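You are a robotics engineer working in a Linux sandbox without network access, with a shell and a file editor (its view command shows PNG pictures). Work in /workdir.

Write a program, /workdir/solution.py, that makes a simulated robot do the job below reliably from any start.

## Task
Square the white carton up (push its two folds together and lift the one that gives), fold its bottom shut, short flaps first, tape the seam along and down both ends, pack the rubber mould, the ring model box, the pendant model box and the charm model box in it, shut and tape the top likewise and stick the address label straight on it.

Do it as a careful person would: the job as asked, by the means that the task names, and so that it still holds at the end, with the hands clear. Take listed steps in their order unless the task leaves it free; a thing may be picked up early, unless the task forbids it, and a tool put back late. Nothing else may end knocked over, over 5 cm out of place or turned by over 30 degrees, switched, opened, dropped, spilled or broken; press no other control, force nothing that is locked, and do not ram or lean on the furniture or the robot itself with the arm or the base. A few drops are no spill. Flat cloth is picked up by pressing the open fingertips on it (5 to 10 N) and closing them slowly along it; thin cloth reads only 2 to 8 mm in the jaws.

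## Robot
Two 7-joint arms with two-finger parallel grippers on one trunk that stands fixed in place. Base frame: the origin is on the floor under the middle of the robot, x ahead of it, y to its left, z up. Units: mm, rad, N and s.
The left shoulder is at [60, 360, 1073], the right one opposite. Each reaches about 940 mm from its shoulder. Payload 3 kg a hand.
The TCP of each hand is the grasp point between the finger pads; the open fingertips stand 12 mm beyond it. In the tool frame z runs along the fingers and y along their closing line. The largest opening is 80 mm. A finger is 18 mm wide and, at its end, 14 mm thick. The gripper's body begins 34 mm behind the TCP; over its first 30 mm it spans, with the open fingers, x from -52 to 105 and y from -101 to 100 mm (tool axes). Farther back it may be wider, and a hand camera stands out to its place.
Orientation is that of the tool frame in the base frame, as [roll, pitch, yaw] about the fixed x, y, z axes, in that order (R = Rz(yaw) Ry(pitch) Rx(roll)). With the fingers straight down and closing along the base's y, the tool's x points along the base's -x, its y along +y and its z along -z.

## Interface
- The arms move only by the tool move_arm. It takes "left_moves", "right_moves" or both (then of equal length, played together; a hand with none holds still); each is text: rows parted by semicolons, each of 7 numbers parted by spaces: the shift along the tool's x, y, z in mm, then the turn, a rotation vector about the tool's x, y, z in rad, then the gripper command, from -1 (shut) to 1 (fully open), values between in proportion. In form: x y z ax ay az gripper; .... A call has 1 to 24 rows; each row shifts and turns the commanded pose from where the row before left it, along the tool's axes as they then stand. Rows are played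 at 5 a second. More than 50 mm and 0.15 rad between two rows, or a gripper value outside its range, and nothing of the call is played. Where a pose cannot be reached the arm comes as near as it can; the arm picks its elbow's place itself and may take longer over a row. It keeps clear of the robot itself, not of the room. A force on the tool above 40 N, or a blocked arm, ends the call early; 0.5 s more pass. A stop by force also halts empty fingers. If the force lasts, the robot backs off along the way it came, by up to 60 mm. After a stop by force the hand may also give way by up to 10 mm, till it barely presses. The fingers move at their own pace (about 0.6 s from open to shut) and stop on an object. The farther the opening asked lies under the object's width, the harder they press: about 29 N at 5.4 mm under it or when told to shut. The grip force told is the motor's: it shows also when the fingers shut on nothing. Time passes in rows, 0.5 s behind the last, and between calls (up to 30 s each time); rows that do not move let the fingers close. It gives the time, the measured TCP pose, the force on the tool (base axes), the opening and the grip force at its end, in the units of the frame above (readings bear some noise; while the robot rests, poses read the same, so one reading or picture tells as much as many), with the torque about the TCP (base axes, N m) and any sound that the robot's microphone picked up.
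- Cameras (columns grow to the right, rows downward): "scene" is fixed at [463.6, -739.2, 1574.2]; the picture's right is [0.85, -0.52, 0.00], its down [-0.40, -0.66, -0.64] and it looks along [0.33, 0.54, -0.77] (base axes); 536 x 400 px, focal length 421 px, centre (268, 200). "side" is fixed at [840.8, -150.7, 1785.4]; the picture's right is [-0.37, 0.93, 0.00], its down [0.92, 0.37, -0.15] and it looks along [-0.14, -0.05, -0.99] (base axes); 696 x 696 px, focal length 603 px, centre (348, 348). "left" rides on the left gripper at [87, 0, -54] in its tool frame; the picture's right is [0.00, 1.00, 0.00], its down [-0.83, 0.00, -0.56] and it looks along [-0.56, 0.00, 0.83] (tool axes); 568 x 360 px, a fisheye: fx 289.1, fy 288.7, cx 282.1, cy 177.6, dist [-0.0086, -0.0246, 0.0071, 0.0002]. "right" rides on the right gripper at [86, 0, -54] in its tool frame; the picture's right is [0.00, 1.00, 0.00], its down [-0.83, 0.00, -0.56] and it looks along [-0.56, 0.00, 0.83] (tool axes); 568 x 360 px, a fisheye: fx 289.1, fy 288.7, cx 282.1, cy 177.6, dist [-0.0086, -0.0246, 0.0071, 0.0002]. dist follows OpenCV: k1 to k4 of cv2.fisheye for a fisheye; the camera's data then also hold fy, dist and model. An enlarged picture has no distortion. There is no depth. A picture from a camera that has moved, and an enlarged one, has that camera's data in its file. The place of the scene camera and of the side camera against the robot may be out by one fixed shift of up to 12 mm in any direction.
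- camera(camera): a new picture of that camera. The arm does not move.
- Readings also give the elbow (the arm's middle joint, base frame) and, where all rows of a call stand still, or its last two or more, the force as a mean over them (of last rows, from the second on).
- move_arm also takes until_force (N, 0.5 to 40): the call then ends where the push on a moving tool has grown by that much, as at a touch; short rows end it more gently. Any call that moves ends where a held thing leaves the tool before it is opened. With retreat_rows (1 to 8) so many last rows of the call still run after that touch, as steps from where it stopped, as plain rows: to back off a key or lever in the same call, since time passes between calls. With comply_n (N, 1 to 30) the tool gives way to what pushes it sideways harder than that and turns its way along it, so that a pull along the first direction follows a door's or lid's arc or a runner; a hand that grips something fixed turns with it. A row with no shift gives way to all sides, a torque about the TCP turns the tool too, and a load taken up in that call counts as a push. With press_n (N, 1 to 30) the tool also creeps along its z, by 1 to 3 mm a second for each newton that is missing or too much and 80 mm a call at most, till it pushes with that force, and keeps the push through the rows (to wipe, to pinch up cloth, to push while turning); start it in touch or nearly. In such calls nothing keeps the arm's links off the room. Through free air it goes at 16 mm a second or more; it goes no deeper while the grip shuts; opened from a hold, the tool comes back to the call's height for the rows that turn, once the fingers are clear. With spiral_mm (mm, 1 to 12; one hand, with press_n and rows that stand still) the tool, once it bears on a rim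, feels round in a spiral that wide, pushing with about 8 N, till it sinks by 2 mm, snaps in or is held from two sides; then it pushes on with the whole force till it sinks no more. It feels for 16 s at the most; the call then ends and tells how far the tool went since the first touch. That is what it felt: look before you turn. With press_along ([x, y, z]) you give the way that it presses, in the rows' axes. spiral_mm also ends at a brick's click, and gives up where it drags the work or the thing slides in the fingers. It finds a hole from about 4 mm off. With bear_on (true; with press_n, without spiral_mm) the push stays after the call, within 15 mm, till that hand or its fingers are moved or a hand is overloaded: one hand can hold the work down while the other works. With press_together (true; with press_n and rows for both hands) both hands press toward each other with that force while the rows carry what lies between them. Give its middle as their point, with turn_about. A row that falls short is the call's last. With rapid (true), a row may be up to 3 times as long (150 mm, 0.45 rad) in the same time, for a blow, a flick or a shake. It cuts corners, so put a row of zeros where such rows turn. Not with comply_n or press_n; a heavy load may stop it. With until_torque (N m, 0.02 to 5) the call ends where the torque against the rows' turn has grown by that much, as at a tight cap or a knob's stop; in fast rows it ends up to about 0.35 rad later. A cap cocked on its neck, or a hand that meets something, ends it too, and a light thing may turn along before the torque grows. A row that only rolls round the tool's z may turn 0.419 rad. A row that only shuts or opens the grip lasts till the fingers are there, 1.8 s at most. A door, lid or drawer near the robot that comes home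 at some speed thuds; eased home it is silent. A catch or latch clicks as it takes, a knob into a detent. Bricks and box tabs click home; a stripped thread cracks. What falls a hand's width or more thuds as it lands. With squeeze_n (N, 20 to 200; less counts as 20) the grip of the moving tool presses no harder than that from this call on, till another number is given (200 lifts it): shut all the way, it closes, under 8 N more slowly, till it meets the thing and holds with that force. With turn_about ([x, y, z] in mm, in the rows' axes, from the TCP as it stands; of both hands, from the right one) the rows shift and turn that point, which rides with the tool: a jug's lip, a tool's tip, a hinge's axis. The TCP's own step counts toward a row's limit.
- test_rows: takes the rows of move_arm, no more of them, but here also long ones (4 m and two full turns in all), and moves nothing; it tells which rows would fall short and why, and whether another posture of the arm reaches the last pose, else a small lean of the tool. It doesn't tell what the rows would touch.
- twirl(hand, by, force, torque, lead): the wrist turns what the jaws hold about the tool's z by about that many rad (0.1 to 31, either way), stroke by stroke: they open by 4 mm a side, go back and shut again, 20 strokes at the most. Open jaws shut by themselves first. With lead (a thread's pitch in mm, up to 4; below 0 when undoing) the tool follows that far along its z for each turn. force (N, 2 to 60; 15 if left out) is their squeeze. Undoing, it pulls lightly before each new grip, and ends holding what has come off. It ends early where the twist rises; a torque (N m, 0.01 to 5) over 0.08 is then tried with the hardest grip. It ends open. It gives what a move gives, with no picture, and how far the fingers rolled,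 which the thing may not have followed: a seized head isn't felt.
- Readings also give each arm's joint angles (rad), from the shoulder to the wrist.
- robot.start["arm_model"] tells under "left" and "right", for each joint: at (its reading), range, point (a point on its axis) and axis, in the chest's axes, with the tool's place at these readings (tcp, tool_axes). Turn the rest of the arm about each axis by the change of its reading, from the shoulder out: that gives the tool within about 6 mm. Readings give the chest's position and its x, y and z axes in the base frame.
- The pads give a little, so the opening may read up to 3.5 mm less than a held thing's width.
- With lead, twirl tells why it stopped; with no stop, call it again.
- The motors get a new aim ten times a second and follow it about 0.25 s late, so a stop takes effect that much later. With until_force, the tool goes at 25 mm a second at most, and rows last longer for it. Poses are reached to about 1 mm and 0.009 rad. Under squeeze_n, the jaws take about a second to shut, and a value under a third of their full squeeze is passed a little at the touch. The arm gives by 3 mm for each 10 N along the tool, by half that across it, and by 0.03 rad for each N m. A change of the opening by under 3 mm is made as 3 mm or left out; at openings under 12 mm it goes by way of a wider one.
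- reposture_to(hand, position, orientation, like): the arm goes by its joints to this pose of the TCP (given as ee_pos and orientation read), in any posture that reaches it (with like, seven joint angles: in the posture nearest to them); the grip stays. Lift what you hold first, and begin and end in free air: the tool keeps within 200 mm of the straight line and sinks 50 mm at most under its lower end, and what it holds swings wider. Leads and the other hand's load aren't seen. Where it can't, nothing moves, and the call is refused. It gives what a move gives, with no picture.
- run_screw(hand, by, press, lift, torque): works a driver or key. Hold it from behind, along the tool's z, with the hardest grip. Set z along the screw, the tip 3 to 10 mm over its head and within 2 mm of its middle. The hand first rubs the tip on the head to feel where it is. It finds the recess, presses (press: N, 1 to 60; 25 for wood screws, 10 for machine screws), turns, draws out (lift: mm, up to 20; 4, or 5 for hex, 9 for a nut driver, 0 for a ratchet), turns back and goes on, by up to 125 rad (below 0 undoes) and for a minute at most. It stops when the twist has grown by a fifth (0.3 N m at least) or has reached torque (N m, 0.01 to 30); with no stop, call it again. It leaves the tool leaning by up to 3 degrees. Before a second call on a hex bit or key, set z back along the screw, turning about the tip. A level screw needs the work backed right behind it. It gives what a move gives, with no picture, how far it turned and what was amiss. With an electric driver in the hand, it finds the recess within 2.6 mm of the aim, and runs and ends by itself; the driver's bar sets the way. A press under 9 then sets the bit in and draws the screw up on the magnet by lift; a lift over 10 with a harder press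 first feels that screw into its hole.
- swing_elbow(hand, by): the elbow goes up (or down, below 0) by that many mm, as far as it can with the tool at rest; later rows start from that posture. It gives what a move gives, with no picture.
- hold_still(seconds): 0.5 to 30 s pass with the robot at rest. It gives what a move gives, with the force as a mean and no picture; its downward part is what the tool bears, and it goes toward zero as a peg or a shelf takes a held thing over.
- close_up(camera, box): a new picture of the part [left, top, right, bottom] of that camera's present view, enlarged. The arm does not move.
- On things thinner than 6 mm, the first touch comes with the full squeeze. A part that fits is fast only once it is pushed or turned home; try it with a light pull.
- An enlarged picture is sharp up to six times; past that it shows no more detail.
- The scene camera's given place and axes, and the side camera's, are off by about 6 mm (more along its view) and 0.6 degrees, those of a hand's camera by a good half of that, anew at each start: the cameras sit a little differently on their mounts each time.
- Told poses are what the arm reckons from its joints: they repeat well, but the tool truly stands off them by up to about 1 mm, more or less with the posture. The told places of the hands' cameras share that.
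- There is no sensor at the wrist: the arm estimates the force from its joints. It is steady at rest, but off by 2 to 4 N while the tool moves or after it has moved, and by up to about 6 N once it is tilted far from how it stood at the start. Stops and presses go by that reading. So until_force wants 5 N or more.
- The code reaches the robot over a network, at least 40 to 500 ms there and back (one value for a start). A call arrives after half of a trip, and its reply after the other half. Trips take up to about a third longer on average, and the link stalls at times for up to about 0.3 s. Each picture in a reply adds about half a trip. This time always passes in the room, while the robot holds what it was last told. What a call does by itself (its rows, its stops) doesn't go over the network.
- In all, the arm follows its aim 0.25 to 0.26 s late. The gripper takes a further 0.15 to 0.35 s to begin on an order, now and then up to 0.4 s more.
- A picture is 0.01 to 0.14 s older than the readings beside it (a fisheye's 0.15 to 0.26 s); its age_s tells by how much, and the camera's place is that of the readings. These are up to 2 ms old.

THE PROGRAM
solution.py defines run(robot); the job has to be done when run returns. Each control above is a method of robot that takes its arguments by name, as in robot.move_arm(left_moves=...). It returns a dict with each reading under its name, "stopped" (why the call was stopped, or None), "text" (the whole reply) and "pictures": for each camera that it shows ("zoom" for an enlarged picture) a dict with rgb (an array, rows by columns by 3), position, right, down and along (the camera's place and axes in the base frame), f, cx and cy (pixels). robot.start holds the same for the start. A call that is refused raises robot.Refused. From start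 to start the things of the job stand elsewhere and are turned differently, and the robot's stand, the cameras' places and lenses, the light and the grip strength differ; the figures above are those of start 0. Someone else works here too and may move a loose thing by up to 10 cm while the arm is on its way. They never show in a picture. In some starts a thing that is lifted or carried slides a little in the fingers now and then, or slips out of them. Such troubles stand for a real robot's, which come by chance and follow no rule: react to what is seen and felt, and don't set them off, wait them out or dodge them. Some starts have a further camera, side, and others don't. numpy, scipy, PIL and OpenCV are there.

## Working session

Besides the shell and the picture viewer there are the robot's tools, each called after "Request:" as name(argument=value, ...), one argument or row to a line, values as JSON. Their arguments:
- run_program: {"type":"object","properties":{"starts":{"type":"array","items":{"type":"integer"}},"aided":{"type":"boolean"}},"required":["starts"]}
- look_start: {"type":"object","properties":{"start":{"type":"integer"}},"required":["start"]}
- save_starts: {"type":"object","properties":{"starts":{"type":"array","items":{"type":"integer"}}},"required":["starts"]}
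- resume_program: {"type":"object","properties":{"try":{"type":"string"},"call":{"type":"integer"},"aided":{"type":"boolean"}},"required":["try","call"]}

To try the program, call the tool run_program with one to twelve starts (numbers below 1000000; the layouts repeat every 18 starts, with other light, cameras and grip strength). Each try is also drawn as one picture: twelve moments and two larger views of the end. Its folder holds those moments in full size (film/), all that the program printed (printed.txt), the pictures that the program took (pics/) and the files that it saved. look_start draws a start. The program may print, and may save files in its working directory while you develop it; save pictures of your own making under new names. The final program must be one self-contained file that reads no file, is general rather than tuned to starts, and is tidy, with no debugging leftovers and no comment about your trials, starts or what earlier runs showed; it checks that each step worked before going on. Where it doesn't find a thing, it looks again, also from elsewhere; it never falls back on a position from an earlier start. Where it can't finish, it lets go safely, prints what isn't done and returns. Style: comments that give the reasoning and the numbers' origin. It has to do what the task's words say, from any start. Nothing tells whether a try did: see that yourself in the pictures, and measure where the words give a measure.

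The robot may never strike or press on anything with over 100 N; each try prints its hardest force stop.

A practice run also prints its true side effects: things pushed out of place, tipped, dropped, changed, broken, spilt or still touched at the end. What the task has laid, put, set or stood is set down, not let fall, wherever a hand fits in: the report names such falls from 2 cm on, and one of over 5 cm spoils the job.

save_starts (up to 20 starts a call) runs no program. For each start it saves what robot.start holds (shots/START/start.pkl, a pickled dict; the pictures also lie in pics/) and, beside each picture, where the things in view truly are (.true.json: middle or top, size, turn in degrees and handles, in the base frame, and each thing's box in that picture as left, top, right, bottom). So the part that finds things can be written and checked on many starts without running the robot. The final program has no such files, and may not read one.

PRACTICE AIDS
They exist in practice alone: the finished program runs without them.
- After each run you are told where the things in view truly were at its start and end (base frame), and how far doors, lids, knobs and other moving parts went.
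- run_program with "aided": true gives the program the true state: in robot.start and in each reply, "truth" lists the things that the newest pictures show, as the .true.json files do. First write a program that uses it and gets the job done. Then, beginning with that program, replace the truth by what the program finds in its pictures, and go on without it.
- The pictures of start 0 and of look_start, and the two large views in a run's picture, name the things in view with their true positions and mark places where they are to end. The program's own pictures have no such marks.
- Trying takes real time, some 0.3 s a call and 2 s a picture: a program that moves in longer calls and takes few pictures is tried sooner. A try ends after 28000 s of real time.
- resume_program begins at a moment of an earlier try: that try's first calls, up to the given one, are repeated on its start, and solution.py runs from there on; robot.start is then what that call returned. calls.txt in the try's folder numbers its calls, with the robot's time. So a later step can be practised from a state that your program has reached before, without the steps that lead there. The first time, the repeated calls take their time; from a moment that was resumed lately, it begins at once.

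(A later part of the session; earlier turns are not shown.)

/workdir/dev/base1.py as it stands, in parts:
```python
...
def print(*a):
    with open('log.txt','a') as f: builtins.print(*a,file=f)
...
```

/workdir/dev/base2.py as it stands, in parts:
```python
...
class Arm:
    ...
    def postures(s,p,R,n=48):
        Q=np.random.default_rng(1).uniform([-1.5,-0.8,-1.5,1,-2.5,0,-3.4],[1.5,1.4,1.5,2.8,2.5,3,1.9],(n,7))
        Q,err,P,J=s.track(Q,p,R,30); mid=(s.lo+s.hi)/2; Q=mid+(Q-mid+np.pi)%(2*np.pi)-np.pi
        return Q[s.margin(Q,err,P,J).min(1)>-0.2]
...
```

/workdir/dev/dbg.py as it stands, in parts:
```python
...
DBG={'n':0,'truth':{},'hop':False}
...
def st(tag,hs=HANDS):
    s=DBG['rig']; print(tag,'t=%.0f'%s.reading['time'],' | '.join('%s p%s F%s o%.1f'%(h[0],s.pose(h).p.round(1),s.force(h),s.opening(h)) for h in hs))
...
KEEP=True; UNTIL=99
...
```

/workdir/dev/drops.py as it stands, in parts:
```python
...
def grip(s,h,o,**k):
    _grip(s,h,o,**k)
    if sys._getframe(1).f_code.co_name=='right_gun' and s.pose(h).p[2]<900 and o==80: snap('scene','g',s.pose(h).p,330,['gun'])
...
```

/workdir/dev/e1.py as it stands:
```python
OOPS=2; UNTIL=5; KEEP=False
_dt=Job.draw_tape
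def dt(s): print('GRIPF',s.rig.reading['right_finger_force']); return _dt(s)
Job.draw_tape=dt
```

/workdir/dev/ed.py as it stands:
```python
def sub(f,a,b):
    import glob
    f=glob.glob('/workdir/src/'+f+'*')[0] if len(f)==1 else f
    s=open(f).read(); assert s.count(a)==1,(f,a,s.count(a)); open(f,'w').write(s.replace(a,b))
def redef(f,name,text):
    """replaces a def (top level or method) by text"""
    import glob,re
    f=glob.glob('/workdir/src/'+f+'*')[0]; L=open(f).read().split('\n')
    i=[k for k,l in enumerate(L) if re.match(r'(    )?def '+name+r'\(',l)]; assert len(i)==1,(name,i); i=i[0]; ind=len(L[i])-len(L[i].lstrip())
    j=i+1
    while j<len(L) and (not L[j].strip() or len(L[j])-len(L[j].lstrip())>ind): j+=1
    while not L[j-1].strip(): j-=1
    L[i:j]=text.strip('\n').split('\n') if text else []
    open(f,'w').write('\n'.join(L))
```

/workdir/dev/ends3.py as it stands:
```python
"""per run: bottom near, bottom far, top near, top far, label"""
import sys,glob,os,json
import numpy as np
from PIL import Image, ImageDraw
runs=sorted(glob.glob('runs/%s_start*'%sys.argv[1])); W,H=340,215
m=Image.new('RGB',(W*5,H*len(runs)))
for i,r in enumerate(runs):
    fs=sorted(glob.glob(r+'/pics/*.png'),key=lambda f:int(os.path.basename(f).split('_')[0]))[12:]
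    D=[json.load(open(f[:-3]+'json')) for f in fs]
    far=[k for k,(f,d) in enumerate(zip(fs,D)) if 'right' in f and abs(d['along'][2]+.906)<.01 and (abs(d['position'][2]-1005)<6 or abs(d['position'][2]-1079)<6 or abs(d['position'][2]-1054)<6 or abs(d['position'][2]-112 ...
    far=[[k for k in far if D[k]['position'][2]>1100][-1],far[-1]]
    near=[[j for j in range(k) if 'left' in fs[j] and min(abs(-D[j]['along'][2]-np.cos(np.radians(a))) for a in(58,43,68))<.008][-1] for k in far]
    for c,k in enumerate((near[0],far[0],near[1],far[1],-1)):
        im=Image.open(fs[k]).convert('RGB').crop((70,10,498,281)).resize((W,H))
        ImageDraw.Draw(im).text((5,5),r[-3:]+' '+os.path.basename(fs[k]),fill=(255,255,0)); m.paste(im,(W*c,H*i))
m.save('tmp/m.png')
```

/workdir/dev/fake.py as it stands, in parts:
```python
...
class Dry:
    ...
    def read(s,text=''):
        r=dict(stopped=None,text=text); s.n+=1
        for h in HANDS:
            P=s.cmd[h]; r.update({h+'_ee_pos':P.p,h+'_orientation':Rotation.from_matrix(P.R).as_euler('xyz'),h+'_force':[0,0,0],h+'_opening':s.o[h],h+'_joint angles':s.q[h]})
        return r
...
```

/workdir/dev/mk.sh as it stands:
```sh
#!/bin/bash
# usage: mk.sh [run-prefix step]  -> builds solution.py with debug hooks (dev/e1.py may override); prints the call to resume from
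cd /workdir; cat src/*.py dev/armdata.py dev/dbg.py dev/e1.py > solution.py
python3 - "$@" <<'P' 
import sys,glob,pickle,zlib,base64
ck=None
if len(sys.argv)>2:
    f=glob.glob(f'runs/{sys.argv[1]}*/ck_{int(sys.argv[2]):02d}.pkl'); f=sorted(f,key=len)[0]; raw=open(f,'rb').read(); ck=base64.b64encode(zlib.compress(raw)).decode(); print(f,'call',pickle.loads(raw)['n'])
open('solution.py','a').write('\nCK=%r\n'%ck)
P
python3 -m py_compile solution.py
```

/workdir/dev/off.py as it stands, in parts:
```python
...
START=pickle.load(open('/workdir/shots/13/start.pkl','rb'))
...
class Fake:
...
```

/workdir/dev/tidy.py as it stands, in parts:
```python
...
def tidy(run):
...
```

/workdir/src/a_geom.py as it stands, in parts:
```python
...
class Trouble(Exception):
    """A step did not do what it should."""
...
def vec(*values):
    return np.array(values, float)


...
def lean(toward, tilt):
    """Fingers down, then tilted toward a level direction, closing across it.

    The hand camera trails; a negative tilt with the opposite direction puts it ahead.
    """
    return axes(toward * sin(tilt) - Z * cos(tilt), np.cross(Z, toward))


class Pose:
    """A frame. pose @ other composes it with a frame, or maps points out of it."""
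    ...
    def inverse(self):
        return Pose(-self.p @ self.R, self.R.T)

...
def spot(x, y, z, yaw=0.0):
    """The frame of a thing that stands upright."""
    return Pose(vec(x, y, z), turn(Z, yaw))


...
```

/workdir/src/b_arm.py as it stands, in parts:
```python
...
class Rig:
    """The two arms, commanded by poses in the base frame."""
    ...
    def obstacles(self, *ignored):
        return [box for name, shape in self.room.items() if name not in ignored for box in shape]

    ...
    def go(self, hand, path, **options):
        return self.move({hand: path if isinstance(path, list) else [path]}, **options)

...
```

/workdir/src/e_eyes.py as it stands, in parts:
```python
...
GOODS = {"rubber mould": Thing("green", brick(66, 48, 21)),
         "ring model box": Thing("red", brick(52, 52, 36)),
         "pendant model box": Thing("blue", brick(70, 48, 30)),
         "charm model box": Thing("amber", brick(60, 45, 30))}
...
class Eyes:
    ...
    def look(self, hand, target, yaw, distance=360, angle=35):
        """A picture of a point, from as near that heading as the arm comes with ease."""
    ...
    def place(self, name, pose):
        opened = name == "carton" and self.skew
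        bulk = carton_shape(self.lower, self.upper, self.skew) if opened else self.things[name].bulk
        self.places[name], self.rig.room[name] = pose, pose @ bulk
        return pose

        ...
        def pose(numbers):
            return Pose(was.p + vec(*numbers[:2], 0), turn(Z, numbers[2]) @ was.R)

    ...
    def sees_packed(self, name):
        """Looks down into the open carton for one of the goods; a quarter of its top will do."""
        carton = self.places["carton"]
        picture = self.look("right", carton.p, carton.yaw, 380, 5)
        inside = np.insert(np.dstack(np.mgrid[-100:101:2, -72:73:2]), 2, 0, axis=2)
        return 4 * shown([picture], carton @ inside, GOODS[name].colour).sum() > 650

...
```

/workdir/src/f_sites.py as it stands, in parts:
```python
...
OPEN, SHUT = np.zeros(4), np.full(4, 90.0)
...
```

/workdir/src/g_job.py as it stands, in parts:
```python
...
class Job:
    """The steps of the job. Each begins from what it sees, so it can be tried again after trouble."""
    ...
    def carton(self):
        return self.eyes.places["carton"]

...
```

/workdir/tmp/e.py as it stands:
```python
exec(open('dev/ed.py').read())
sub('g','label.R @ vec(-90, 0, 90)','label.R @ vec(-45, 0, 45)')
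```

```bash
cd /workdir && cat > dev/blk.py <<'P'
exec(open('/workdir/dev/tidy.py').read())
e=tidy('124_start153'); rig=e.rig; del rig.other_arm
e.lower,e.upper,e.skew=SHUT,OPEN,90; e.place('carton',spot(497,-23,790,-13))
d=json.load(open('runs/124_start153/pics/575_left.json'))
def campose(d): return Pose(vec(*d['position']),Rotation.from_matrix(np.column_stack([d[k] for k in('right','down','along')])).as_matrix())
M=Rig(Fake()).pose('left').inverse()@campose(START['pictures']['left']); P=campose(d)@M.inverse()
park=lambda h:Pose(vec(420,rig.arms[h].side*500-120,1180),lean(X,0))
def q(h,P): return rig.arms[h].postures([[P]],rig.obstacles(),48,vec(*START[h+'_joint angles']))[0][0]
rig.assume=rig.go=lambda *a,**k:0; e.shoot=lambda h:0; del rig.travel
for name,L in (('over feeder',P),('parked',park('left'))):
    rig.reading=dict(START,**{'left_joint angles':q('left',L),'right_joint angles':q('right',park('right'))})
    try: e.look('right',e.places['carton'].p,-13,380,5); print(name,L.p.round(),'ok')
    except Trouble as t: print(name,L.p.round(),t)
P
python3 dev/blk.py
```

```text
over feeder [ 590. -118. 1065.] the right arm cannot reach its work
parked [ 420.  380. 1180.] ok
```

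```bash
cd /workdir && python3 - <<'P'
exec(open('dev/ed.py').read())
sub('e','''        carton = self.places["carton"]
        picture = self.look("right", carton.p, carton.yaw, 380, 5)''','''        carton = self.places["carton"]
        self.rig.park("left")
        picture = self.look("right", carton.p, carton.yaw, 380, 5)''')
P
cat > dev/goods_drops.py <<'P'
OOPS=7; UNTIL=10; KEEP=False
DONE=set()
def drop(s,h):
    st('  INJECT',[h]); s.grip(h,80); s.go(h,s.aim[h],rest=3); s.grip(h,0); raise Trouble('injected drop')
_pick=Job.pick
def pick(s,h,n,*a):
    g=_pick(s,h,n,*a); key=n if h=='right' else 'left'
    if n in GOODS and key not in DONE:
        DONE.add(key); print('  DROP',h,n)
        if h=='right' and 'ring' in n: DBG['count']=1
        else: drop(s.rig,h)
    return g
Job.pick=pick
_hop2=Rig.hop
def hop2(s,h,q):
    ok=_hop2(s,h,q)
    if ok and DBG.get('count') and h in DBG['job'].held: DBG['count']=0; drop(s,h)
    return ok
Rig.hop=hop2
P
cp dev/goods_drops.py dev/e1.py; dev/mk.sh; python3 dev/ends3.py 124 2>&1 | tail -1; ls runs/124_start153 | head
```

```text
calls.txt
film
film.png
pics
printed.txt
solution.py
```

Request:
run_program(
  starts=[153,19,23,25,28,35],
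)

```text
start 153: the program ran to its end; ended at 1764 s after 1020 calls; force stops 0; side effects: none; picture: runs/125_start153/film.png
truly, at the start (base frame, mm): white carton middle [493.0, -248.0, 742.0], turned -88.0 degrees; rubber mould middle [432.0, -78.0, 750.0], turned 109.0 degrees; white carton inside top [450.0, -250.0, 818.0], turned -88.0 degrees; ring model box middle [503.0, 37.0, 758.0], turned -71.0 degrees; pendant model box middle [442.0, 172.0, 755.0], turned -127.0 degrees; charm model box middle [628.0, 43.0, 755.0], turned -95.0 degrees; address label middle [681.0, -118.0, 815.0], turned -117.0 degrees; white carton back wall middle [497.0, -398.0, 751.0], turned to 178.0 degrees (shut 90.0, open 0.0); white carton back bottom flap middle [411.0, -401.0, 751.0], turned to 0.0 degrees (shut 90.0, open 0.0); white carton back top flap middle [584.0, -395.0, 751.0], turned to 0.0 degrees (shut 90.0, open 0.0); white carton left wall middle [492.0, -218.0, 748.0], turned to 2.0 degrees (shut 90.0, open 0.0); white carton front bottom flap middle [406.0, -251.0, 742.0], turned to 0.0 degrees (shut 90.0, open 0.0); white carton left bottom flap middle [409.0, -221.0, 748.0], turned to 0.0 degrees (shut 90.0, open 0.0); white carton front top flap middle [579.0, -246.0, 742.0], turned to 0.0 degrees (shut 90.0, open 0.0); white carton left top flap middle [574.0, -216.0, 748.0], turned to 0.0 degrees (shut 90.0, open 0.0); label feeder middle [704.0, -130.0, 777.0], turned -117.0 degrees
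truly, at the end (base frame, mm): white carton middle [447.0, -216.0, 790.0], turned 168.0 degrees; rubber mould middle [473.0, -101.0, 754.0], turned 168.0 degrees; white carton inside top [463.0, -141.0, 748.0], turned 168.0 degrees; ring model box middle [452.0, -182.0, 762.0], turned -12.0 degrees; pendant model box middle [471.0, -95.0, 780.0], turned 168.0 degrees; charm model box middle [453.0, -178.0, 795.0], turned -102.0 degrees; address label middle [681.0, -118.0, 815.0], turned -117.0 degrees; white carton front top flap middle [447.0, -217.0, 876.0], turned to -1.5 degrees (shut 90.0, open 0.0); white carton back top flap middle [476.0, -64.0, 876.0], turned to -1.1 degrees (shut 90.0, open 0.0); white carton left top flap middle [566.0, -163.0, 872.0], turned to -0.1 degrees (shut 90.0, open 0.0); white carton right top flap middle [357.0, -118.0, 872.0], turned to -0.0 degrees (shut 90.0, open 0.0); white carton left wall middle [566.0, -163.0, 790.0], turned to 88.5 degrees (shut 90.0, open 0.0); white carton back wall middle [476.0, -65.0, 790.0], turned to 91.5 degrees (shut 90.0, open 0.0); white carton right wall middle [357.0, -117.0, 790.0], turned to 88.5 degrees (shut 90.0, open 0.0); white carton left bottom flap middle [528.0, -155.0, 746.0], turned to 89.8 degrees (shut 90.0, open 0.0); white carton front bottom flap middle [455.0, -178.0, 742.0], turned to 90.1 degrees (shut 90.0, open 0.0)
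truly, parts that move: white carton back wall turns from 90 (shut) to 0 (open) degrees: 178 at the start, 80.2 to 178 on the way, 91.5 at the end; white carton back bottom flap turns from 90 (shut) to 0 (open) degrees: 0 at the start, -1.5 to 90.3 on the way, 90.1 at the end; white carton back top flap turns from 90 (shut) to 0 (open) degrees: 0 at the start, -1.1 to 5.7 on the way, -1.1 at the end; white carton left wall turns from 90 (shut) to 0 (open) degrees: 2 at the start, 2 to 99.8 on the way, 88.5 at the end; white carton front bottom flap turns from 90 (shut) to 0 (open) degrees: 0 at the start, -1.5 to 90.3 on the way, 90.1 at the end; white carton left bottom flap turns from 90 (shut) to 0 (open) degrees: 0 at the start, 0 to 109.6 on the way, 89.8 at the end; white carton front top flap turns from 90 (shut) to 0 (open) degrees: 0 at the start, -1.5 to 8.8 on the way, -1.5 at the end; white carton left top flap turns from 90 (shut) to 0 (open) degrees: 0 at the start, -0.1 to 0 on the way, -0.1 at the end

start 19: the program ran to its end; ended at 1706 s after 1061 calls; force stops 0; side effects: none; picture: runs/125_start19/film.png
truly, at the start (base frame, mm): white carton middle [669.0, -246.0, 742.0], turned -101.0 degrees; rubber mould middle [746.0, 132.0, 750.0], turned 62.0 degrees; white carton inside top [628.0, -238.0, 818.0], turned -101.0 degrees; ring model box middle [506.0, -6.0, 758.0], turned -138.0 degrees; pendant model box middle [529.0, 130.0, 755.0], turned 177.0 degrees; charm model box middle [598.0, -23.0, 755.0], turned 115.0 degrees; address label middle [750.0, 8.0, 815.0], turned -99.0 degrees; white carton back bottom flap middle [556.0, -376.0, 751.0], turned to 0.0 degrees (shut 90.0, open 0.0); white carton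 back wall middle [641.0, -393.0, 751.0], turned to 178.0 degrees (shut 90.0, open 0.0); white carton front bottom flap middle [585.0, -229.0, 742.0], turned to 0.0 degrees (shut 90.0, open 0.0); white carton left bottom flap middle [594.0, -200.0, 748.0], turned to 0.0 degrees (shut 90.0, open 0.0); label feeder middle [776.0, 4.0, 777.0], turned -99.0 degrees; white carton left wall middle [675.0, -216.0, 748.0], turned to 2.0 degrees (shut 90.0, open 0.0); white carton back top flap middle [725.0, -409.0, 751.0], turned to 0.0 degrees (shut 90.0, open 0.0); white carton front top flap middle [754.0, -262.0, 742.0], turned to 0.0 degrees (shut 90.0, open 0.0); white carton left top flap middle [756.0, -232.0, 748.0], turned to 0.0 degrees (shut 90.0, open 0.0)
truly, at the end (base frame, mm): white carton middle [541.0, -295.0, 790.0], turned 154.0 degrees; rubber mould middle [590.0, -189.0, 754.0], turned 155.0 degrees; white carton inside top [574.0, -226.0, 748.0], turned 154.0 degrees; ring model box middle [553.0, -261.0, 761.0], turned 156.0 degrees; pendant model box middle [585.0, -195.0, 780.0], turned 64.0 degrees; charm model box middle [555.0, -258.0, 794.0], turned -115.0 degrees; address label middle [750.0, 8.0, 815.0], turned -99.0 degrees; white carton front top flap middle [540.0, -296.0, 876.0], turned to -1.5 degrees (shut 90.0, open 0.0); white carton back top flap middle [604.0, -154.0, 876.0], turned to -1.2 degrees (shut 90.0, open 0.0); white carton left top flap middle [669.0, -272.0, 872.0], turned to 0.0 degrees (shut 90.0, open 0.0); white carton right top flap middle [475.0, -178.0, 872.0], turned to -1.4 degrees (shut 90.0, open 0.0); white carton left wall middle [669.0, -272.0, 790.0], turned to 88.2 degrees (shut 90.0, open 0.0); white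 carton back wall middle [604.0, -155.0, 790.0], turned to 91.8 degrees (shut 90.0, open 0.0); white carton right wall middle [476.0, -178.0, 790.0], turned to 88.2 degrees (shut 90.0, open 0.0); white carton left bottom flap middle [634.0, -256.0, 746.0], turned to 89.8 degrees (shut 90.0, open 0.0); white carton front bottom flap middle [558.0, -261.0, 742.0], turned to 90.0 degrees (shut 90.0, open 0.0)
truly, parts that move: white carton back bottom flap turns from 90 (shut) to 0 (open) degrees: 0 at the start, -16.7 to 90.3 on the way, 90.1 at the end; white carton back wall turns from 90 (shut) to 0 (open) degrees: 178 at the start, 80.8 to 178 on the way, 91.8 at the end; white carton front bottom flap turns from 90 (shut) to 0 (open) degrees: 0 at the start, -16 to 90.3 on the way, 90 at the end; white carton left bottom flap turns from 90 (shut) to 0 (open) degrees: 0 at the start, 0 to 109.5 on the way, 89.8 at the end; white carton left wall turns from 90 (shut) to 0 (open) degrees: 2 at the start, 2 to 99.2 on the way, 88.2 at the end; white carton back top flap turns from 90 (shut) to 0 (open) degrees: 0 at the start, -1.2 to 11.1 on the way, -1.2 at the end; white carton front top flap turns from 90 (shut) to 0 (open) degrees: 0 at the start, -1.5 to 7.4 on the way, -1.5 at the end; white carton left top flap turns from 90 (shut) to 0 (open) degrees: 0 at the start, 0 to 0 on the way, 0 at the end

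start 23: the program ran to its end; ended at 1667 s after 1080 calls; force stops 0; side effects: pc mould on the floor; pc mould was dropped, not set down; picture: runs/125_start23/film.png
truly, at the start (base frame, mm): white carton middle [637.0, -157.0, 742.0], turned -125.0 degrees; rubber mould middle [487.0, -33.0, 750.0], turned -2.0 degrees; white carton inside top [603.0, -133.0, 818.0], turned -125.0 degrees; ring model box middle [596.0, 44.0, 758.0], turned -110.0 degrees; pendant model box middle [641.0, 177.0, 755.0], turned 110.0 degrees; charm model box middle [561.0, 283.0, 755.0], turned 29.0 degrees; address label middle [780.0, 71.0, 815.0], turned -82.0 degrees; white carton back bottom flap middle [481.0, -231.0, 751.0], turned to 0.0 degrees (shut 90.0, open 0.0); white carton back wall middle [552.0, -280.0, 751.0], turned to 178.0 degrees (shut 90.0, open 0.0); white carton right bottom flap middle [467.0, -258.0, 744.0], turned to -0.0 degrees (shut 90.0, open 0.0); white carton front bottom flap middle [566.0, -107.0, 742.0], turned to 0.0 degrees (shut 90.0, open 0.0); white carton left bottom flap middle [587.0, -85.0, 748.0], turned to 0.0 degrees (shut 90.0, open 0.0); white carton right wall middle [534.0, -305.0, 744.0], turned to 2.0 degrees (shut 90.0, open 0.0); white carton left wall middle [654.0, -132.0, 748.0], turned to 2.0 degrees (shut 90.0, open 0.0); white carton back top flap middle [623.0, -329.0, 751.0], turned to 0.0 degrees (shut 90.0, open 0.0); white carton right top flap middle [602.0, -352.0, 744.0], turned to -0.0 degrees (shut 90.0, open 0.0)
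truly, at the end (base frame, mm): 
truly, parts that move: white carton back bottom flap turns from 90 (shut) to 0 (open) degrees: 0 at the start, -15.5 to 90.3 on the way, 90.2 at the end; white carton back wall turns from 90 (shut) to 0 (open) degrees: 178 at the start, 80.3 to 178 on the way, 91.2 at the end; white carton right bottom flap turns from 90 (shut) to 0 (open) degrees: -0 at the start, -0 to 108.3 on the way, 89.9 at the end; white carton front bottom flap turns from 90 (shut) to 0 (open) degrees: 0 at the start, -16.7 to 90.3 on the way, 90.2 at the end; white carton left bottom flap turns from 90 (shut) to 0 (open) degrees: 0 at the start, 0 to 110.7 on the way, 89.9 at the end; white carton right wall turns from 90 (shut) to 0 (open) degrees: 2 at the start, 2 to 99.7 on the way, 88.8 at the end; white carton left wall turns from 90 (shut) to 0 (open) degrees: 2 at the start, 2 to 99.7 on the way, 88.8 at the end; white carton back top flap turns from 90 (shut) to 0 (open) degrees: 0 at the start, 0 to 2.9 on the way, 1.1 at the end

start 25: the program ran to its end; ended at 1639 s after 980 calls; force stops 0; side effects: none; picture: runs/125_start25/film.png
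truly, at the start (base frame, mm): rubber mould middle [749.0, -81.0, 750.0], turned -107.0 degrees; white carton inside top [710.0, -275.0, 818.0], turned -127.0 degrees; ring model box middle [775.0, 105.0, 758.0], turned -19.0 degrees; pendant model box middle [630.0, -89.0, 755.0], turned 5.0 degrees; charm model box middle [788.0, 15.0, 755.0], turned 92.0 degrees; address label middle [896.0, -77.0, 815.0], turned -109.0 degrees; white carton back bottom flap middle [584.0, -367.0, 751.0], turned to 0.0 degrees (shut 90.0, open 0.0); white carton right bottom flap middle [569.0, -394.0, 744.0], turned to -0.0 degrees (shut 90.0, open 0.0); white carton back wall middle [652.0, -420.0, 751.0], turned to 178.0 degrees (shut 90.0, open 0.0); white carton front bottom flap middle [675.0, -248.0, 742.0], turned to 0.0 degrees (shut 90.0, open 0.0); white carton right wall middle [634.0, -444.0, 744.0], turned to 2.0 degrees (shut 90.0, open 0.0); white carton left bottom flap middle [696.0, -227.0, 748.0], turned to 0.0 degrees (shut 90.0, open 0.0); white carton left wall middle [762.0, -277.0, 748.0], turned to 2.0 degrees (shut 90.0, open 0.0); white carton back top flap middle [721.0, -472.0, 751.0], turned to 0.0 degrees (shut 90.0, open 0.0); white carton right top flap middle [700.0, -494.0, 744.0], turned to -0.0 degrees (shut 90.0, open 0.0); white carton front top flap middle [812.0, -353.0, 742.0], turned to 0.0 degrees (shut 90.0, open 0.0)
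truly, at the end (base frame, mm): white carton middle [637.0, -334.0, 790.0], turned 145.0 degrees; rubber mould middle [700.0, -240.0, 754.0], turned 146.0 degrees; white carton inside top [681.0, -271.0, 748.0], turned 145.0 degrees; ring model box middle [657.0, -306.0, 761.0], turned -35.0 degrees; pendant model box middle [697.0, -243.0, 780.0], turned 57.0 degrees; charm model box middle [657.0, -308.0, 794.0], turned -34.0 degrees; address label middle [896.0, -77.0, 815.0], turned -109.0 degrees; white carton front top flap middle [636.0, -335.0, 876.0], turned to -1.4 degrees (shut 90.0, open 0.0); white carton back top flap middle [723.0, -206.0, 876.0], turned to -1.5 degrees (shut 90.0, open 0.0); white carton left top flap middle [769.0, -332.0, 872.0], turned to -1.5 degrees (shut 90.0, open 0.0); white carton right top flap middle [591.0, -209.0, 872.0], turned to -1.5 degrees (shut 90.0, open 0.0); white carton left wall middle [768.0, -331.0, 790.0], turned to 89.1 degrees (shut 90.0, open 0.0); white carton back wall middle [723.0, -206.0, 790.0], turned to 90.9 degrees (shut 90.0, open 0.0); white carton right wall middle [592.0, -209.0, 790.0], turned to 89.1 degrees (shut 90.0, open 0.0); white carton left bottom flap middle [736.0, -310.0, 745.0], turned to 89.8 degrees (shut 90.0, open 0.0); white carton front bottom flap middle [659.0, -303.0, 742.0], turned to 90.0 degrees (shut 90.0, open 0.0)
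truly, parts that move: white carton back bottom flap turns from 90 (shut) to 0 (open) degrees: 0 at the start, -1.5 to 90.3 on the way, 90.1 at the end; white carton right bottom flap turns from 90 (shut) to 0 (open) degrees: -0 at the start, -0 to 110.1 on the way, 89.8 at the end; white carton back wall turns from 90 (shut) to 0 (open) degrees: 178 at the start, 80.5 to 178 on the way, 90.9 at the end; white carton front bottom flap turns from 90 (shut) to 0 (open) degrees: 0 at the start, -1.8 to 90.3 on the way, 90 at the end; white carton right wall turns from 90 (shut) to 0 (open) degrees: 2 at the start, 2 to 99.5 on the way, 89.1 at the end; white carton left bottom flap turns from 90 (shut) to 0 (open) degrees: 0 at the start, 0 to 105.2 on the way, 89.8 at the end; white carton left wall turns from 90 (shut) to 0 (open) degrees: 2 at the start, 2 to 99.5 on the way, 89.1 at the end; white carton back top flap turns from 90 (shut) to 0 (open) degrees: 0 at the start, -1.5 to 2.8 on the way, -1.5 at the end

start 28: the program ran to its end; ended at 1509 s after 925 calls; force stops 0; side effects: none; picture: runs/125_start28/film.png
truly, at the start (base frame, mm): rubber mould middle [643.0, 147.0, 750.0], turned 69.0 degrees; white carton inside top [610.0, -204.0, 818.0], turned -97.0 degrees; ring model box middle [468.0, -209.0, 758.0], turned 70.0 degrees; pendant model box middle [528.0, 21.0, 755.0], turned -179.0 degrees; charm model box middle [401.0, -49.0, 755.0], turned 125.0 degrees; address label middle [665.0, -14.0, 815.0], turned -71.0 degrees; white carton back bottom flap middle [548.0, -347.0, 751.0], turned to 0.0 degrees (shut 90.0, open 0.0); white carton back wall middle [634.0, -357.0, 751.0], turned to 178.0 degrees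 (shut 90.0, open 0.0); white carton front bottom flap middle [566.0, -198.0, 742.0], turned to 0.0 degrees (shut 90.0, open 0.0); white carton left bottom flap middle [573.0, -169.0, 748.0], turned to 0.0 degrees (shut 90.0, open 0.0); white carton back top flap middle [720.0, -367.0, 751.0], turned to 0.0 degrees (shut 90.0, open 0.0); red tape gun middle [607.0, -624.0, 769.0], turned 20.0 degrees; white carton left wall middle [655.0, -178.0, 748.0], turned to 2.0 degrees (shut 90.0, open 0.0); label feeder middle [690.0, -6.0, 777.0], turned -71.0 degrees; white carton front top flap middle [737.0, -218.0, 742.0], turned to 0.0 degrees (shut 90.0, open 0.0); white carton left top flap middle [737.0, -188.0, 748.0], turned to 0.0 degrees (shut 90.0, open 0.0)
truly, at the end (base frame, mm): white carton middle [453.0, -354.0, 790.0], turned 162.0 degrees; rubber mould middle [492.0, -244.0, 754.0], turned 162.0 degrees; white carton inside top [476.0, -281.0, 748.0], turned 162.0 degrees; ring model box middle [461.0, -323.0, 762.0], turned 162.0 degrees; pendant model box middle [488.0, -249.0, 780.0], turned -108.0 degrees; charm model box middle [462.0, -318.0, 795.0], turned -108.0 degrees; address label middle [665.0, -14.0, 815.0], turned -71.0 degrees; white carton front top flap middle [453.0, -355.0, 876.0], turned to -1.4 degrees (shut 90.0, open 0.0); white carton back top flap middle [498.0, -206.0, 876.0], turned to -1.4 degrees (shut 90.0, open 0.0); white carton left top flap middle [577.0, -313.0, 872.0], turned to -0.1 degrees (shut 90.0, open 0.0); white carton right top flap middle [374.0, -248.0, 872.0], turned to -0.0 degrees (shut 90.0, open 0.0); white carton left wall middle [577.0, -313.0, 790.0], turned to 89.2 degrees (shut 90.0, open 0.0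); white carton back wall middle [498.0, -207.0, 790.0], turned to 90.8 degrees (shut 90.0, open 0.0); white carton right wall middle [374.0, -247.0, 790.0], turned to 89.2 degrees (shut 90.0, open 0.0); white carton left bottom flap middle [541.0, -302.0, 746.0], turned to 89.8 degrees (shut 90.0, open 0.0); white carton front bottom flap middle [465.0, -317.0, 742.0], turned to 90.1 degrees (shut 90.0, open 0.0)
truly, parts that move: white carton back bottom flap turns from 90 (shut) to 0 (open) degrees: 0 at the start, -1.5 to 90.3 on the way, 90.1 at the end; white carton back wall turns from 90 (shut) to 0 (open) degrees: 178 at the start, 80.3 to 178 on the way, 90.8 at the end; white carton front bottom flap turns from 90 (shut) to 0 (open) degrees: 0 at the start, -1.7 to 90.3 on the way, 90.1 at the end; white carton left bottom flap turns from 90 (shut) to 0 (open) degrees: 0 at the start, 0 to 109.2 on the way, 89.8 at the end; white carton back top flap turns from 90 (shut) to 0 (open) degrees: 0 at the start, -1.5 to 1.3 on the way, -1.4 at the end; white carton left wall turns from 90 (shut) to 0 (open) degrees: 2 at the start, 2 to 99.7 on the way, 89.2 at the end; white carton front top flap turns from 90 (shut) to 0 (open) degrees: 0 at the start, -1.5 to 6.8 on the way, -1.4 at the end; white carton left top flap turns from 90 (shut) to 0 (open) degrees: 0 at the start, -0.1 to 0 on the way, -0.1 at the end

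start 35: the program ran to its end; ended at 1560 s after 976 calls; force stops 0; side effects: none; picture: runs/125_start35/film.png
truly, at the start (base frame, mm): white carton middle [654.0, -116.0, 742.0], turned -85.0 degrees; rubber mould middle [621.0, 177.0, 750.0], turned -73.0 degrees; white carton inside top [612.0, -120.0, 818.0], turned -85.0 degrees; ring model box middle [472.0, 141.0, 758.0], turned -6.0 degrees; pendant model box middle [503.0, 363.0, 755.0], turned 83.0 degrees; charm model box middle [641.0, 387.0, 755.0], turned 125.0 degrees; address label middle [775.0, 150.0, 815.0], turned -86.0 degrees; white carton back bottom flap middle [582.0, -273.0, 751.0], turned to 0.0 degrees (shut 90.0, open 0.0); white carton front bottom flap middle [568.0, -124.0, 742.0], turned to 0.0 degrees (shut 90.0, open 0.0); white carton left bottom flap middle [569.0, -94.0, 748.0], turned to 0.0 degrees (shut 90.0, open 0.0); white carton back wall middle [668.0, -265.0, 751.0], turned to 178.0 degrees (shut 90.0, open 0.0); white carton left wall middle [651.0, -86.0, 748.0], turned to 2.0 degrees (shut 90.0, open 0.0); white carton right wall middle [671.0, -295.0, 744.0], turned to 2.0 degrees (shut 90.0, open 0.0); white carton back top flap middle [754.0, -257.0, 751.0], turned to 0.0 degrees (shut 90.0, open 0.0); white carton front top flap middle [740.0, -108.0, 742.0], turned to 0.0 degrees (shut 90.0, open 0.0); white carton left top flap middle [733.0, -78.0, 748.0], turned to 0.0 degrees (shut 90.0, open 0.0)
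truly, at the end (base frame, mm): white carton middle [549.0, -207.0, 790.0], turned 156.0 degrees; rubber mould middle [596.0, -101.0, 754.0], turned 156.0 degrees; white carton inside top [580.0, -137.0, 748.0], turned 156.0 degrees; ring model box middle [558.0, -173.0, 762.0], turned -114.0 degrees; pendant model box middle [590.0, -106.0, 780.0], turned 67.0 degrees; charm model box middle [561.0, -169.0, 795.0], turned -113.0 degrees; address label middle [775.0, 150.0, 815.0], turned -86.0 degrees; white carton front top flap middle [549.0, -208.0, 876.0], turned to -1.5 degrees (shut 90.0, open 0.0); white carton back top flap middle [608.0, -64.0, 876.0], turned to -1.5 degrees (shut 90.0, open 0.0); white carton left top flap middle [676.0, -179.0, 872.0], turned to 0.7 degrees (shut 90.0, open 0.0); white carton right top flap middle [480.0, -92.0, 872.0], turned to -1.3 degrees (shut 90.0, open 0.0); white carton left wall middle [676.0, -179.0, 790.0], turned to 88.2 degrees (shut 90.0, open 0.0); white carton back wall middle [607.0, -65.0, 790.0], turned to 91.8 degrees (shut 90.0, open 0.0); white carton right wall middle [481.0, -93.0, 790.0], turned to 88.2 degrees (shut 90.0, open 0.0); white carton left bottom flap middle [641.0, -165.0, 745.0], turned to 89.8 degrees (shut 90.0, open 0.0); white carton front bottom flap middle [565.0, -172.0, 742.0], turned to 90.1 degrees (shut 90.0, open 0.0)
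truly, parts that move: white carton back bottom flap turns from 90 (shut) to 0 (open) degrees: 0 at the start, -1.5 to 90.3 on the way, 90.1 at the end; white carton front bottom flap turns from 90 (shut) to 0 (open) degrees: 0 at the start, -1.7 to 90.3 on the way, 90.1 at the end; white carton left bottom flap turns from 90 (shut) to 0 (open) degrees: 0 at the start, 0 to 108.9 on the way, 89.8 at the end; white carton back wall turns from 90 (shut) to 0 (open) degrees: 178 at the start, 79.9 to 178 on the way, 91.8 at the end; white carton left wall turns from 90 (shut) to 0 (open) degrees: 2 at the start, 2 to 100.1 on the way, 88.2 at the end; white carton right wall turns from 90 (shut) to 0 (open) degrees: 2 at the start, 2 to 100.1 on the way, 88.2 at the end; white carton back top flap turns from 90 (shut) to 0 (open) degrees: 0 at the start, -2.5 to 5.6 on the way, -1.5 at the end; white carton front top flap turns from 90 (shut) to 0 (open) degrees: 0 at the start, -1.5 to 4.7 on the way, -1.5 at the end
```

```bash
cd /workdir; for s in 153 19 23 25 28 35; do echo "-- $s: $(grep -E '^Trouble|  DROP|ENOUGH|DONE|GAVE|  aside.*True' runs/125_start$s/log.txt | sed 's/Trouble: injected drop//; s/model box//; s/rubber //' | cut -c1-60 | tr '\n' '|' | tr -s ' |')"; done; grep -n -A14 "DROP right rubber" runs/125_start23/log.txt | cut -c1-150 | head -30; grep -n -B12 "DROP right rubber" runs/125_start23/log.txt | cut -c1-150; grep -n -A9 "DROP left" runs/125_start23/log.txt | cut -c1-150
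```

```text
-- 153:  DROP left mould| DROP right mould| DROP right ring | DROP right pendant | aside charm True| DROP right charm |DONE #1020 t=1764|
-- 19:  DROP left ring | aside mould True| DROP right mould| DROP right ring | aside ring True| DROP right pendant | aside charm True|Trouble: stopped (left hand): the held thing left the tool; | aside charm True| DROP right charm |DONE #1061 t=1706|
-- 23:  DROP left mould| aside mould True|Trouble: there is no room to grasp the mould| DROP right mould|Trouble: 'mould'|Trouble: 'mould'|Trouble: 'mould'|Trouble: 'mould'|Trouble: 'mould'|ENOUGH|
-- 25:  DROP left mould| DROP right mould| aside ring True| DROP right ring | aside pendant True| DROP right pendant | DROP right charm |DONE #980 t=1639|
-- 28:  DROP left ring | DROP right mould| DROP right ring | DROP right pendant | DROP right charm |DONE #917 t=1508|
-- 35: Trouble: the carton is not as expected| DROP right mould| aside mould True| DROP left mould| aside mould True| DROP right ring | aside pendant True| DROP right pendant | aside charm True| DROP right charm |DONE #976 t=1560|
273:  DROP right rubber mould
274-  INJECT t=1042 r p[517.3 226.4 894.2] F[-0.2  0.6  0.3] o46.5
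275-   heard thud
276-   heard thud, thud, thud
277-  .drop t=1044 r p[517.1 226.6 894.2] F[-0.7  0.4  1.4] o80.1
278-Trouble: injected drop
279-OOPS #651 Trouble <lambda>/pack/pick/drop
280-fail t=1046 l p[ 420.1  379.5 1180. ] F[-0.4  0.2  0.7] o79.8 | r p[517.1 226.6 894.2] F[-0.9  0.6  1.2] o0.0
281-  .withdraw t=1053 r p[517.3 226.2 989.6] F[-0.6  0.  -0.3] o40.0
282-  see carton #660 [579.6 -60.1 789.6] -17.9 moved 3.9 0.5 q91/1 sk91.0 [ 3.  2. -2. -1.]  
283-  see gun #664 [ 575.  -510.4  739.9] -2.5 moved 1.4 0.4 q94/1 
284-  see feeder #670 [780.5  71.3 739.9] 8.0 moved 0.2 0.0 q93/1 
285-  see rubber #685 None  q36/25 
286-   hop left True d0.72 err 0.02 6.2s [ 0.17 -0.39  0.17  2.46 -0.01  1.11 -0.46] [ 0.11 -0.53  0.27  2.59  0.16  1.09  0.26] 
287-  see rubber #689 None  q18/25 
261-  .pick t=1001 l p[547.3 111.9 755.3] F[-1.2 -0.8 -0.3] o79.8
262-  .grip<pick t=1003 l p[547.3 112.2 755.4] F[-0.3 -0.4  0.3] o46.8
263-  .pick t=1005 l p[547.7 112.4 885.6] F[-0.7 -0.3 -0.3] o46.8
264-  .put t=1011 l p[515.3 223.4 795.2] F[-0.1 -0.5  1.2] o46.8
265-  .touch<put! t=1016 l p[516.1 224.  755.5] F[-0.4 -0.9  0.6] o46.8
266-  .put t=1018 l p[515.7 224.4 814.9] F[ 0.6 -0.9 -0.2] o60.8
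267-  .put t=1020 l p[549.  254.1 856.2] F[-0.7 -0.2  0.3] o79.8
268-  see rubber #634 [499.6 209.8 739.9] -138.6 moved 0.4 0.1 q89/1 
269-  see rubber #644 [500.1 212.  739.9] -138.8 moved 2.3 0.2 q89/1 
270-  .pick t=1038 r p[516.8 226.7 763.7] F[-1.6  1.7  1.6] o80.1
271-  .grip<pick t=1040 r p[517.1 226.7 764. ] F[-1.3  2.3  1.6] o46.5
272-  .pick t=1042 r p[517.3 226.4 894.2] F[-0.2  0.6  0.3] o46.5
273:  DROP right rubber mould
13:  DROP left rubber mould
14-  INJECT t=95 l p[486.9 -34.5 885.8] F[-0.2 -0.7 -0.6] o46.5
15-   heard thud
16-  .drop t=98 l p[486.9 -34.4 885.8] F[-0.4 -0.8  0.1] o80.1
17-Trouble: injected drop
18-OOPS #57 Trouble erect/bring/aside/set_aside/pick/drop
19-fail t=99 l p[486.9 -34.5 885.8] F[-0.4 -0.8  0.1] o0.0 | r p[ 419.8 -619.5 1179.7] F[-1.   0.4  0.2] o80.1
20-  .withdraw t=106 l p[487.  -34.4 989.9] F[ 1.5 -0.4  1. ] o40.0
21-  see carton #68 [ 593.1 -216.7  739.9] -124.4 moved 0.5 0.2 q87/1 
22-  see gun #71 [ 569.5 -511.1  739.9] -1.7 moved 1.4 0.7 q94/1 
```

```bash
cd /workdir && cat dev/final.sh && ls src && wc -l src/* && grep -n "rig.room\[" src/* | head -40
```

```text
#!/bin/bash
# builds the tidy solution.py
cd /workdir; cat src/*.py > solution.py; python3 -m py_compile solution.py; wc solution.py
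a_geom.py
b_arm.py
c_sight.py
d_paths.py
e_eyes.py
f_sites.py
g_job.py
   187 src/a_geom.py
   327 src/b_arm.py
   328 src/c_sight.py
   343 src/d_paths.py
   347 src/e_eyes.py
   147 src/f_sites.py
   705 src/g_job.py
  2384 total
src/e_eyes.py:125:        rig.room["bench"] = boxes((200, 2000, -1500, 1500, 0, min(lowest, 980) - 40))
src/e_eyes.py:157:        self.rig.room["bench"] = boxes((self.front, 2000, -1500, 1500, 0, self.top))
src/e_eyes.py:158:        self.rig.room["neighbours"] = boxes(*[
src/e_eyes.py:183:            self.rig.room["leaflet"] = locate(LEAFLET, guess, pictures, "white", 40)[0] @ LEAFLET
src/e_eyes.py:237:        self.places[name], self.rig.room[name] = pose, pose @ bulk
src/g_job.py:122:        shape = self.carton.inverse() @ self.rig.room["carton"]
src/g_job.py:137:                if name not in stuck and clearance(swept, self.rig.room[name]) < 4:
src/g_job.py:204:                    del rig.room[name]
```

```bash
cd /workdir && python3 dev/ends3.py 124 && ls -la tmp/m.png
```

```text
-rw-r--r-- 1 agent agent 3713042 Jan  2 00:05 tmp/m.png
```

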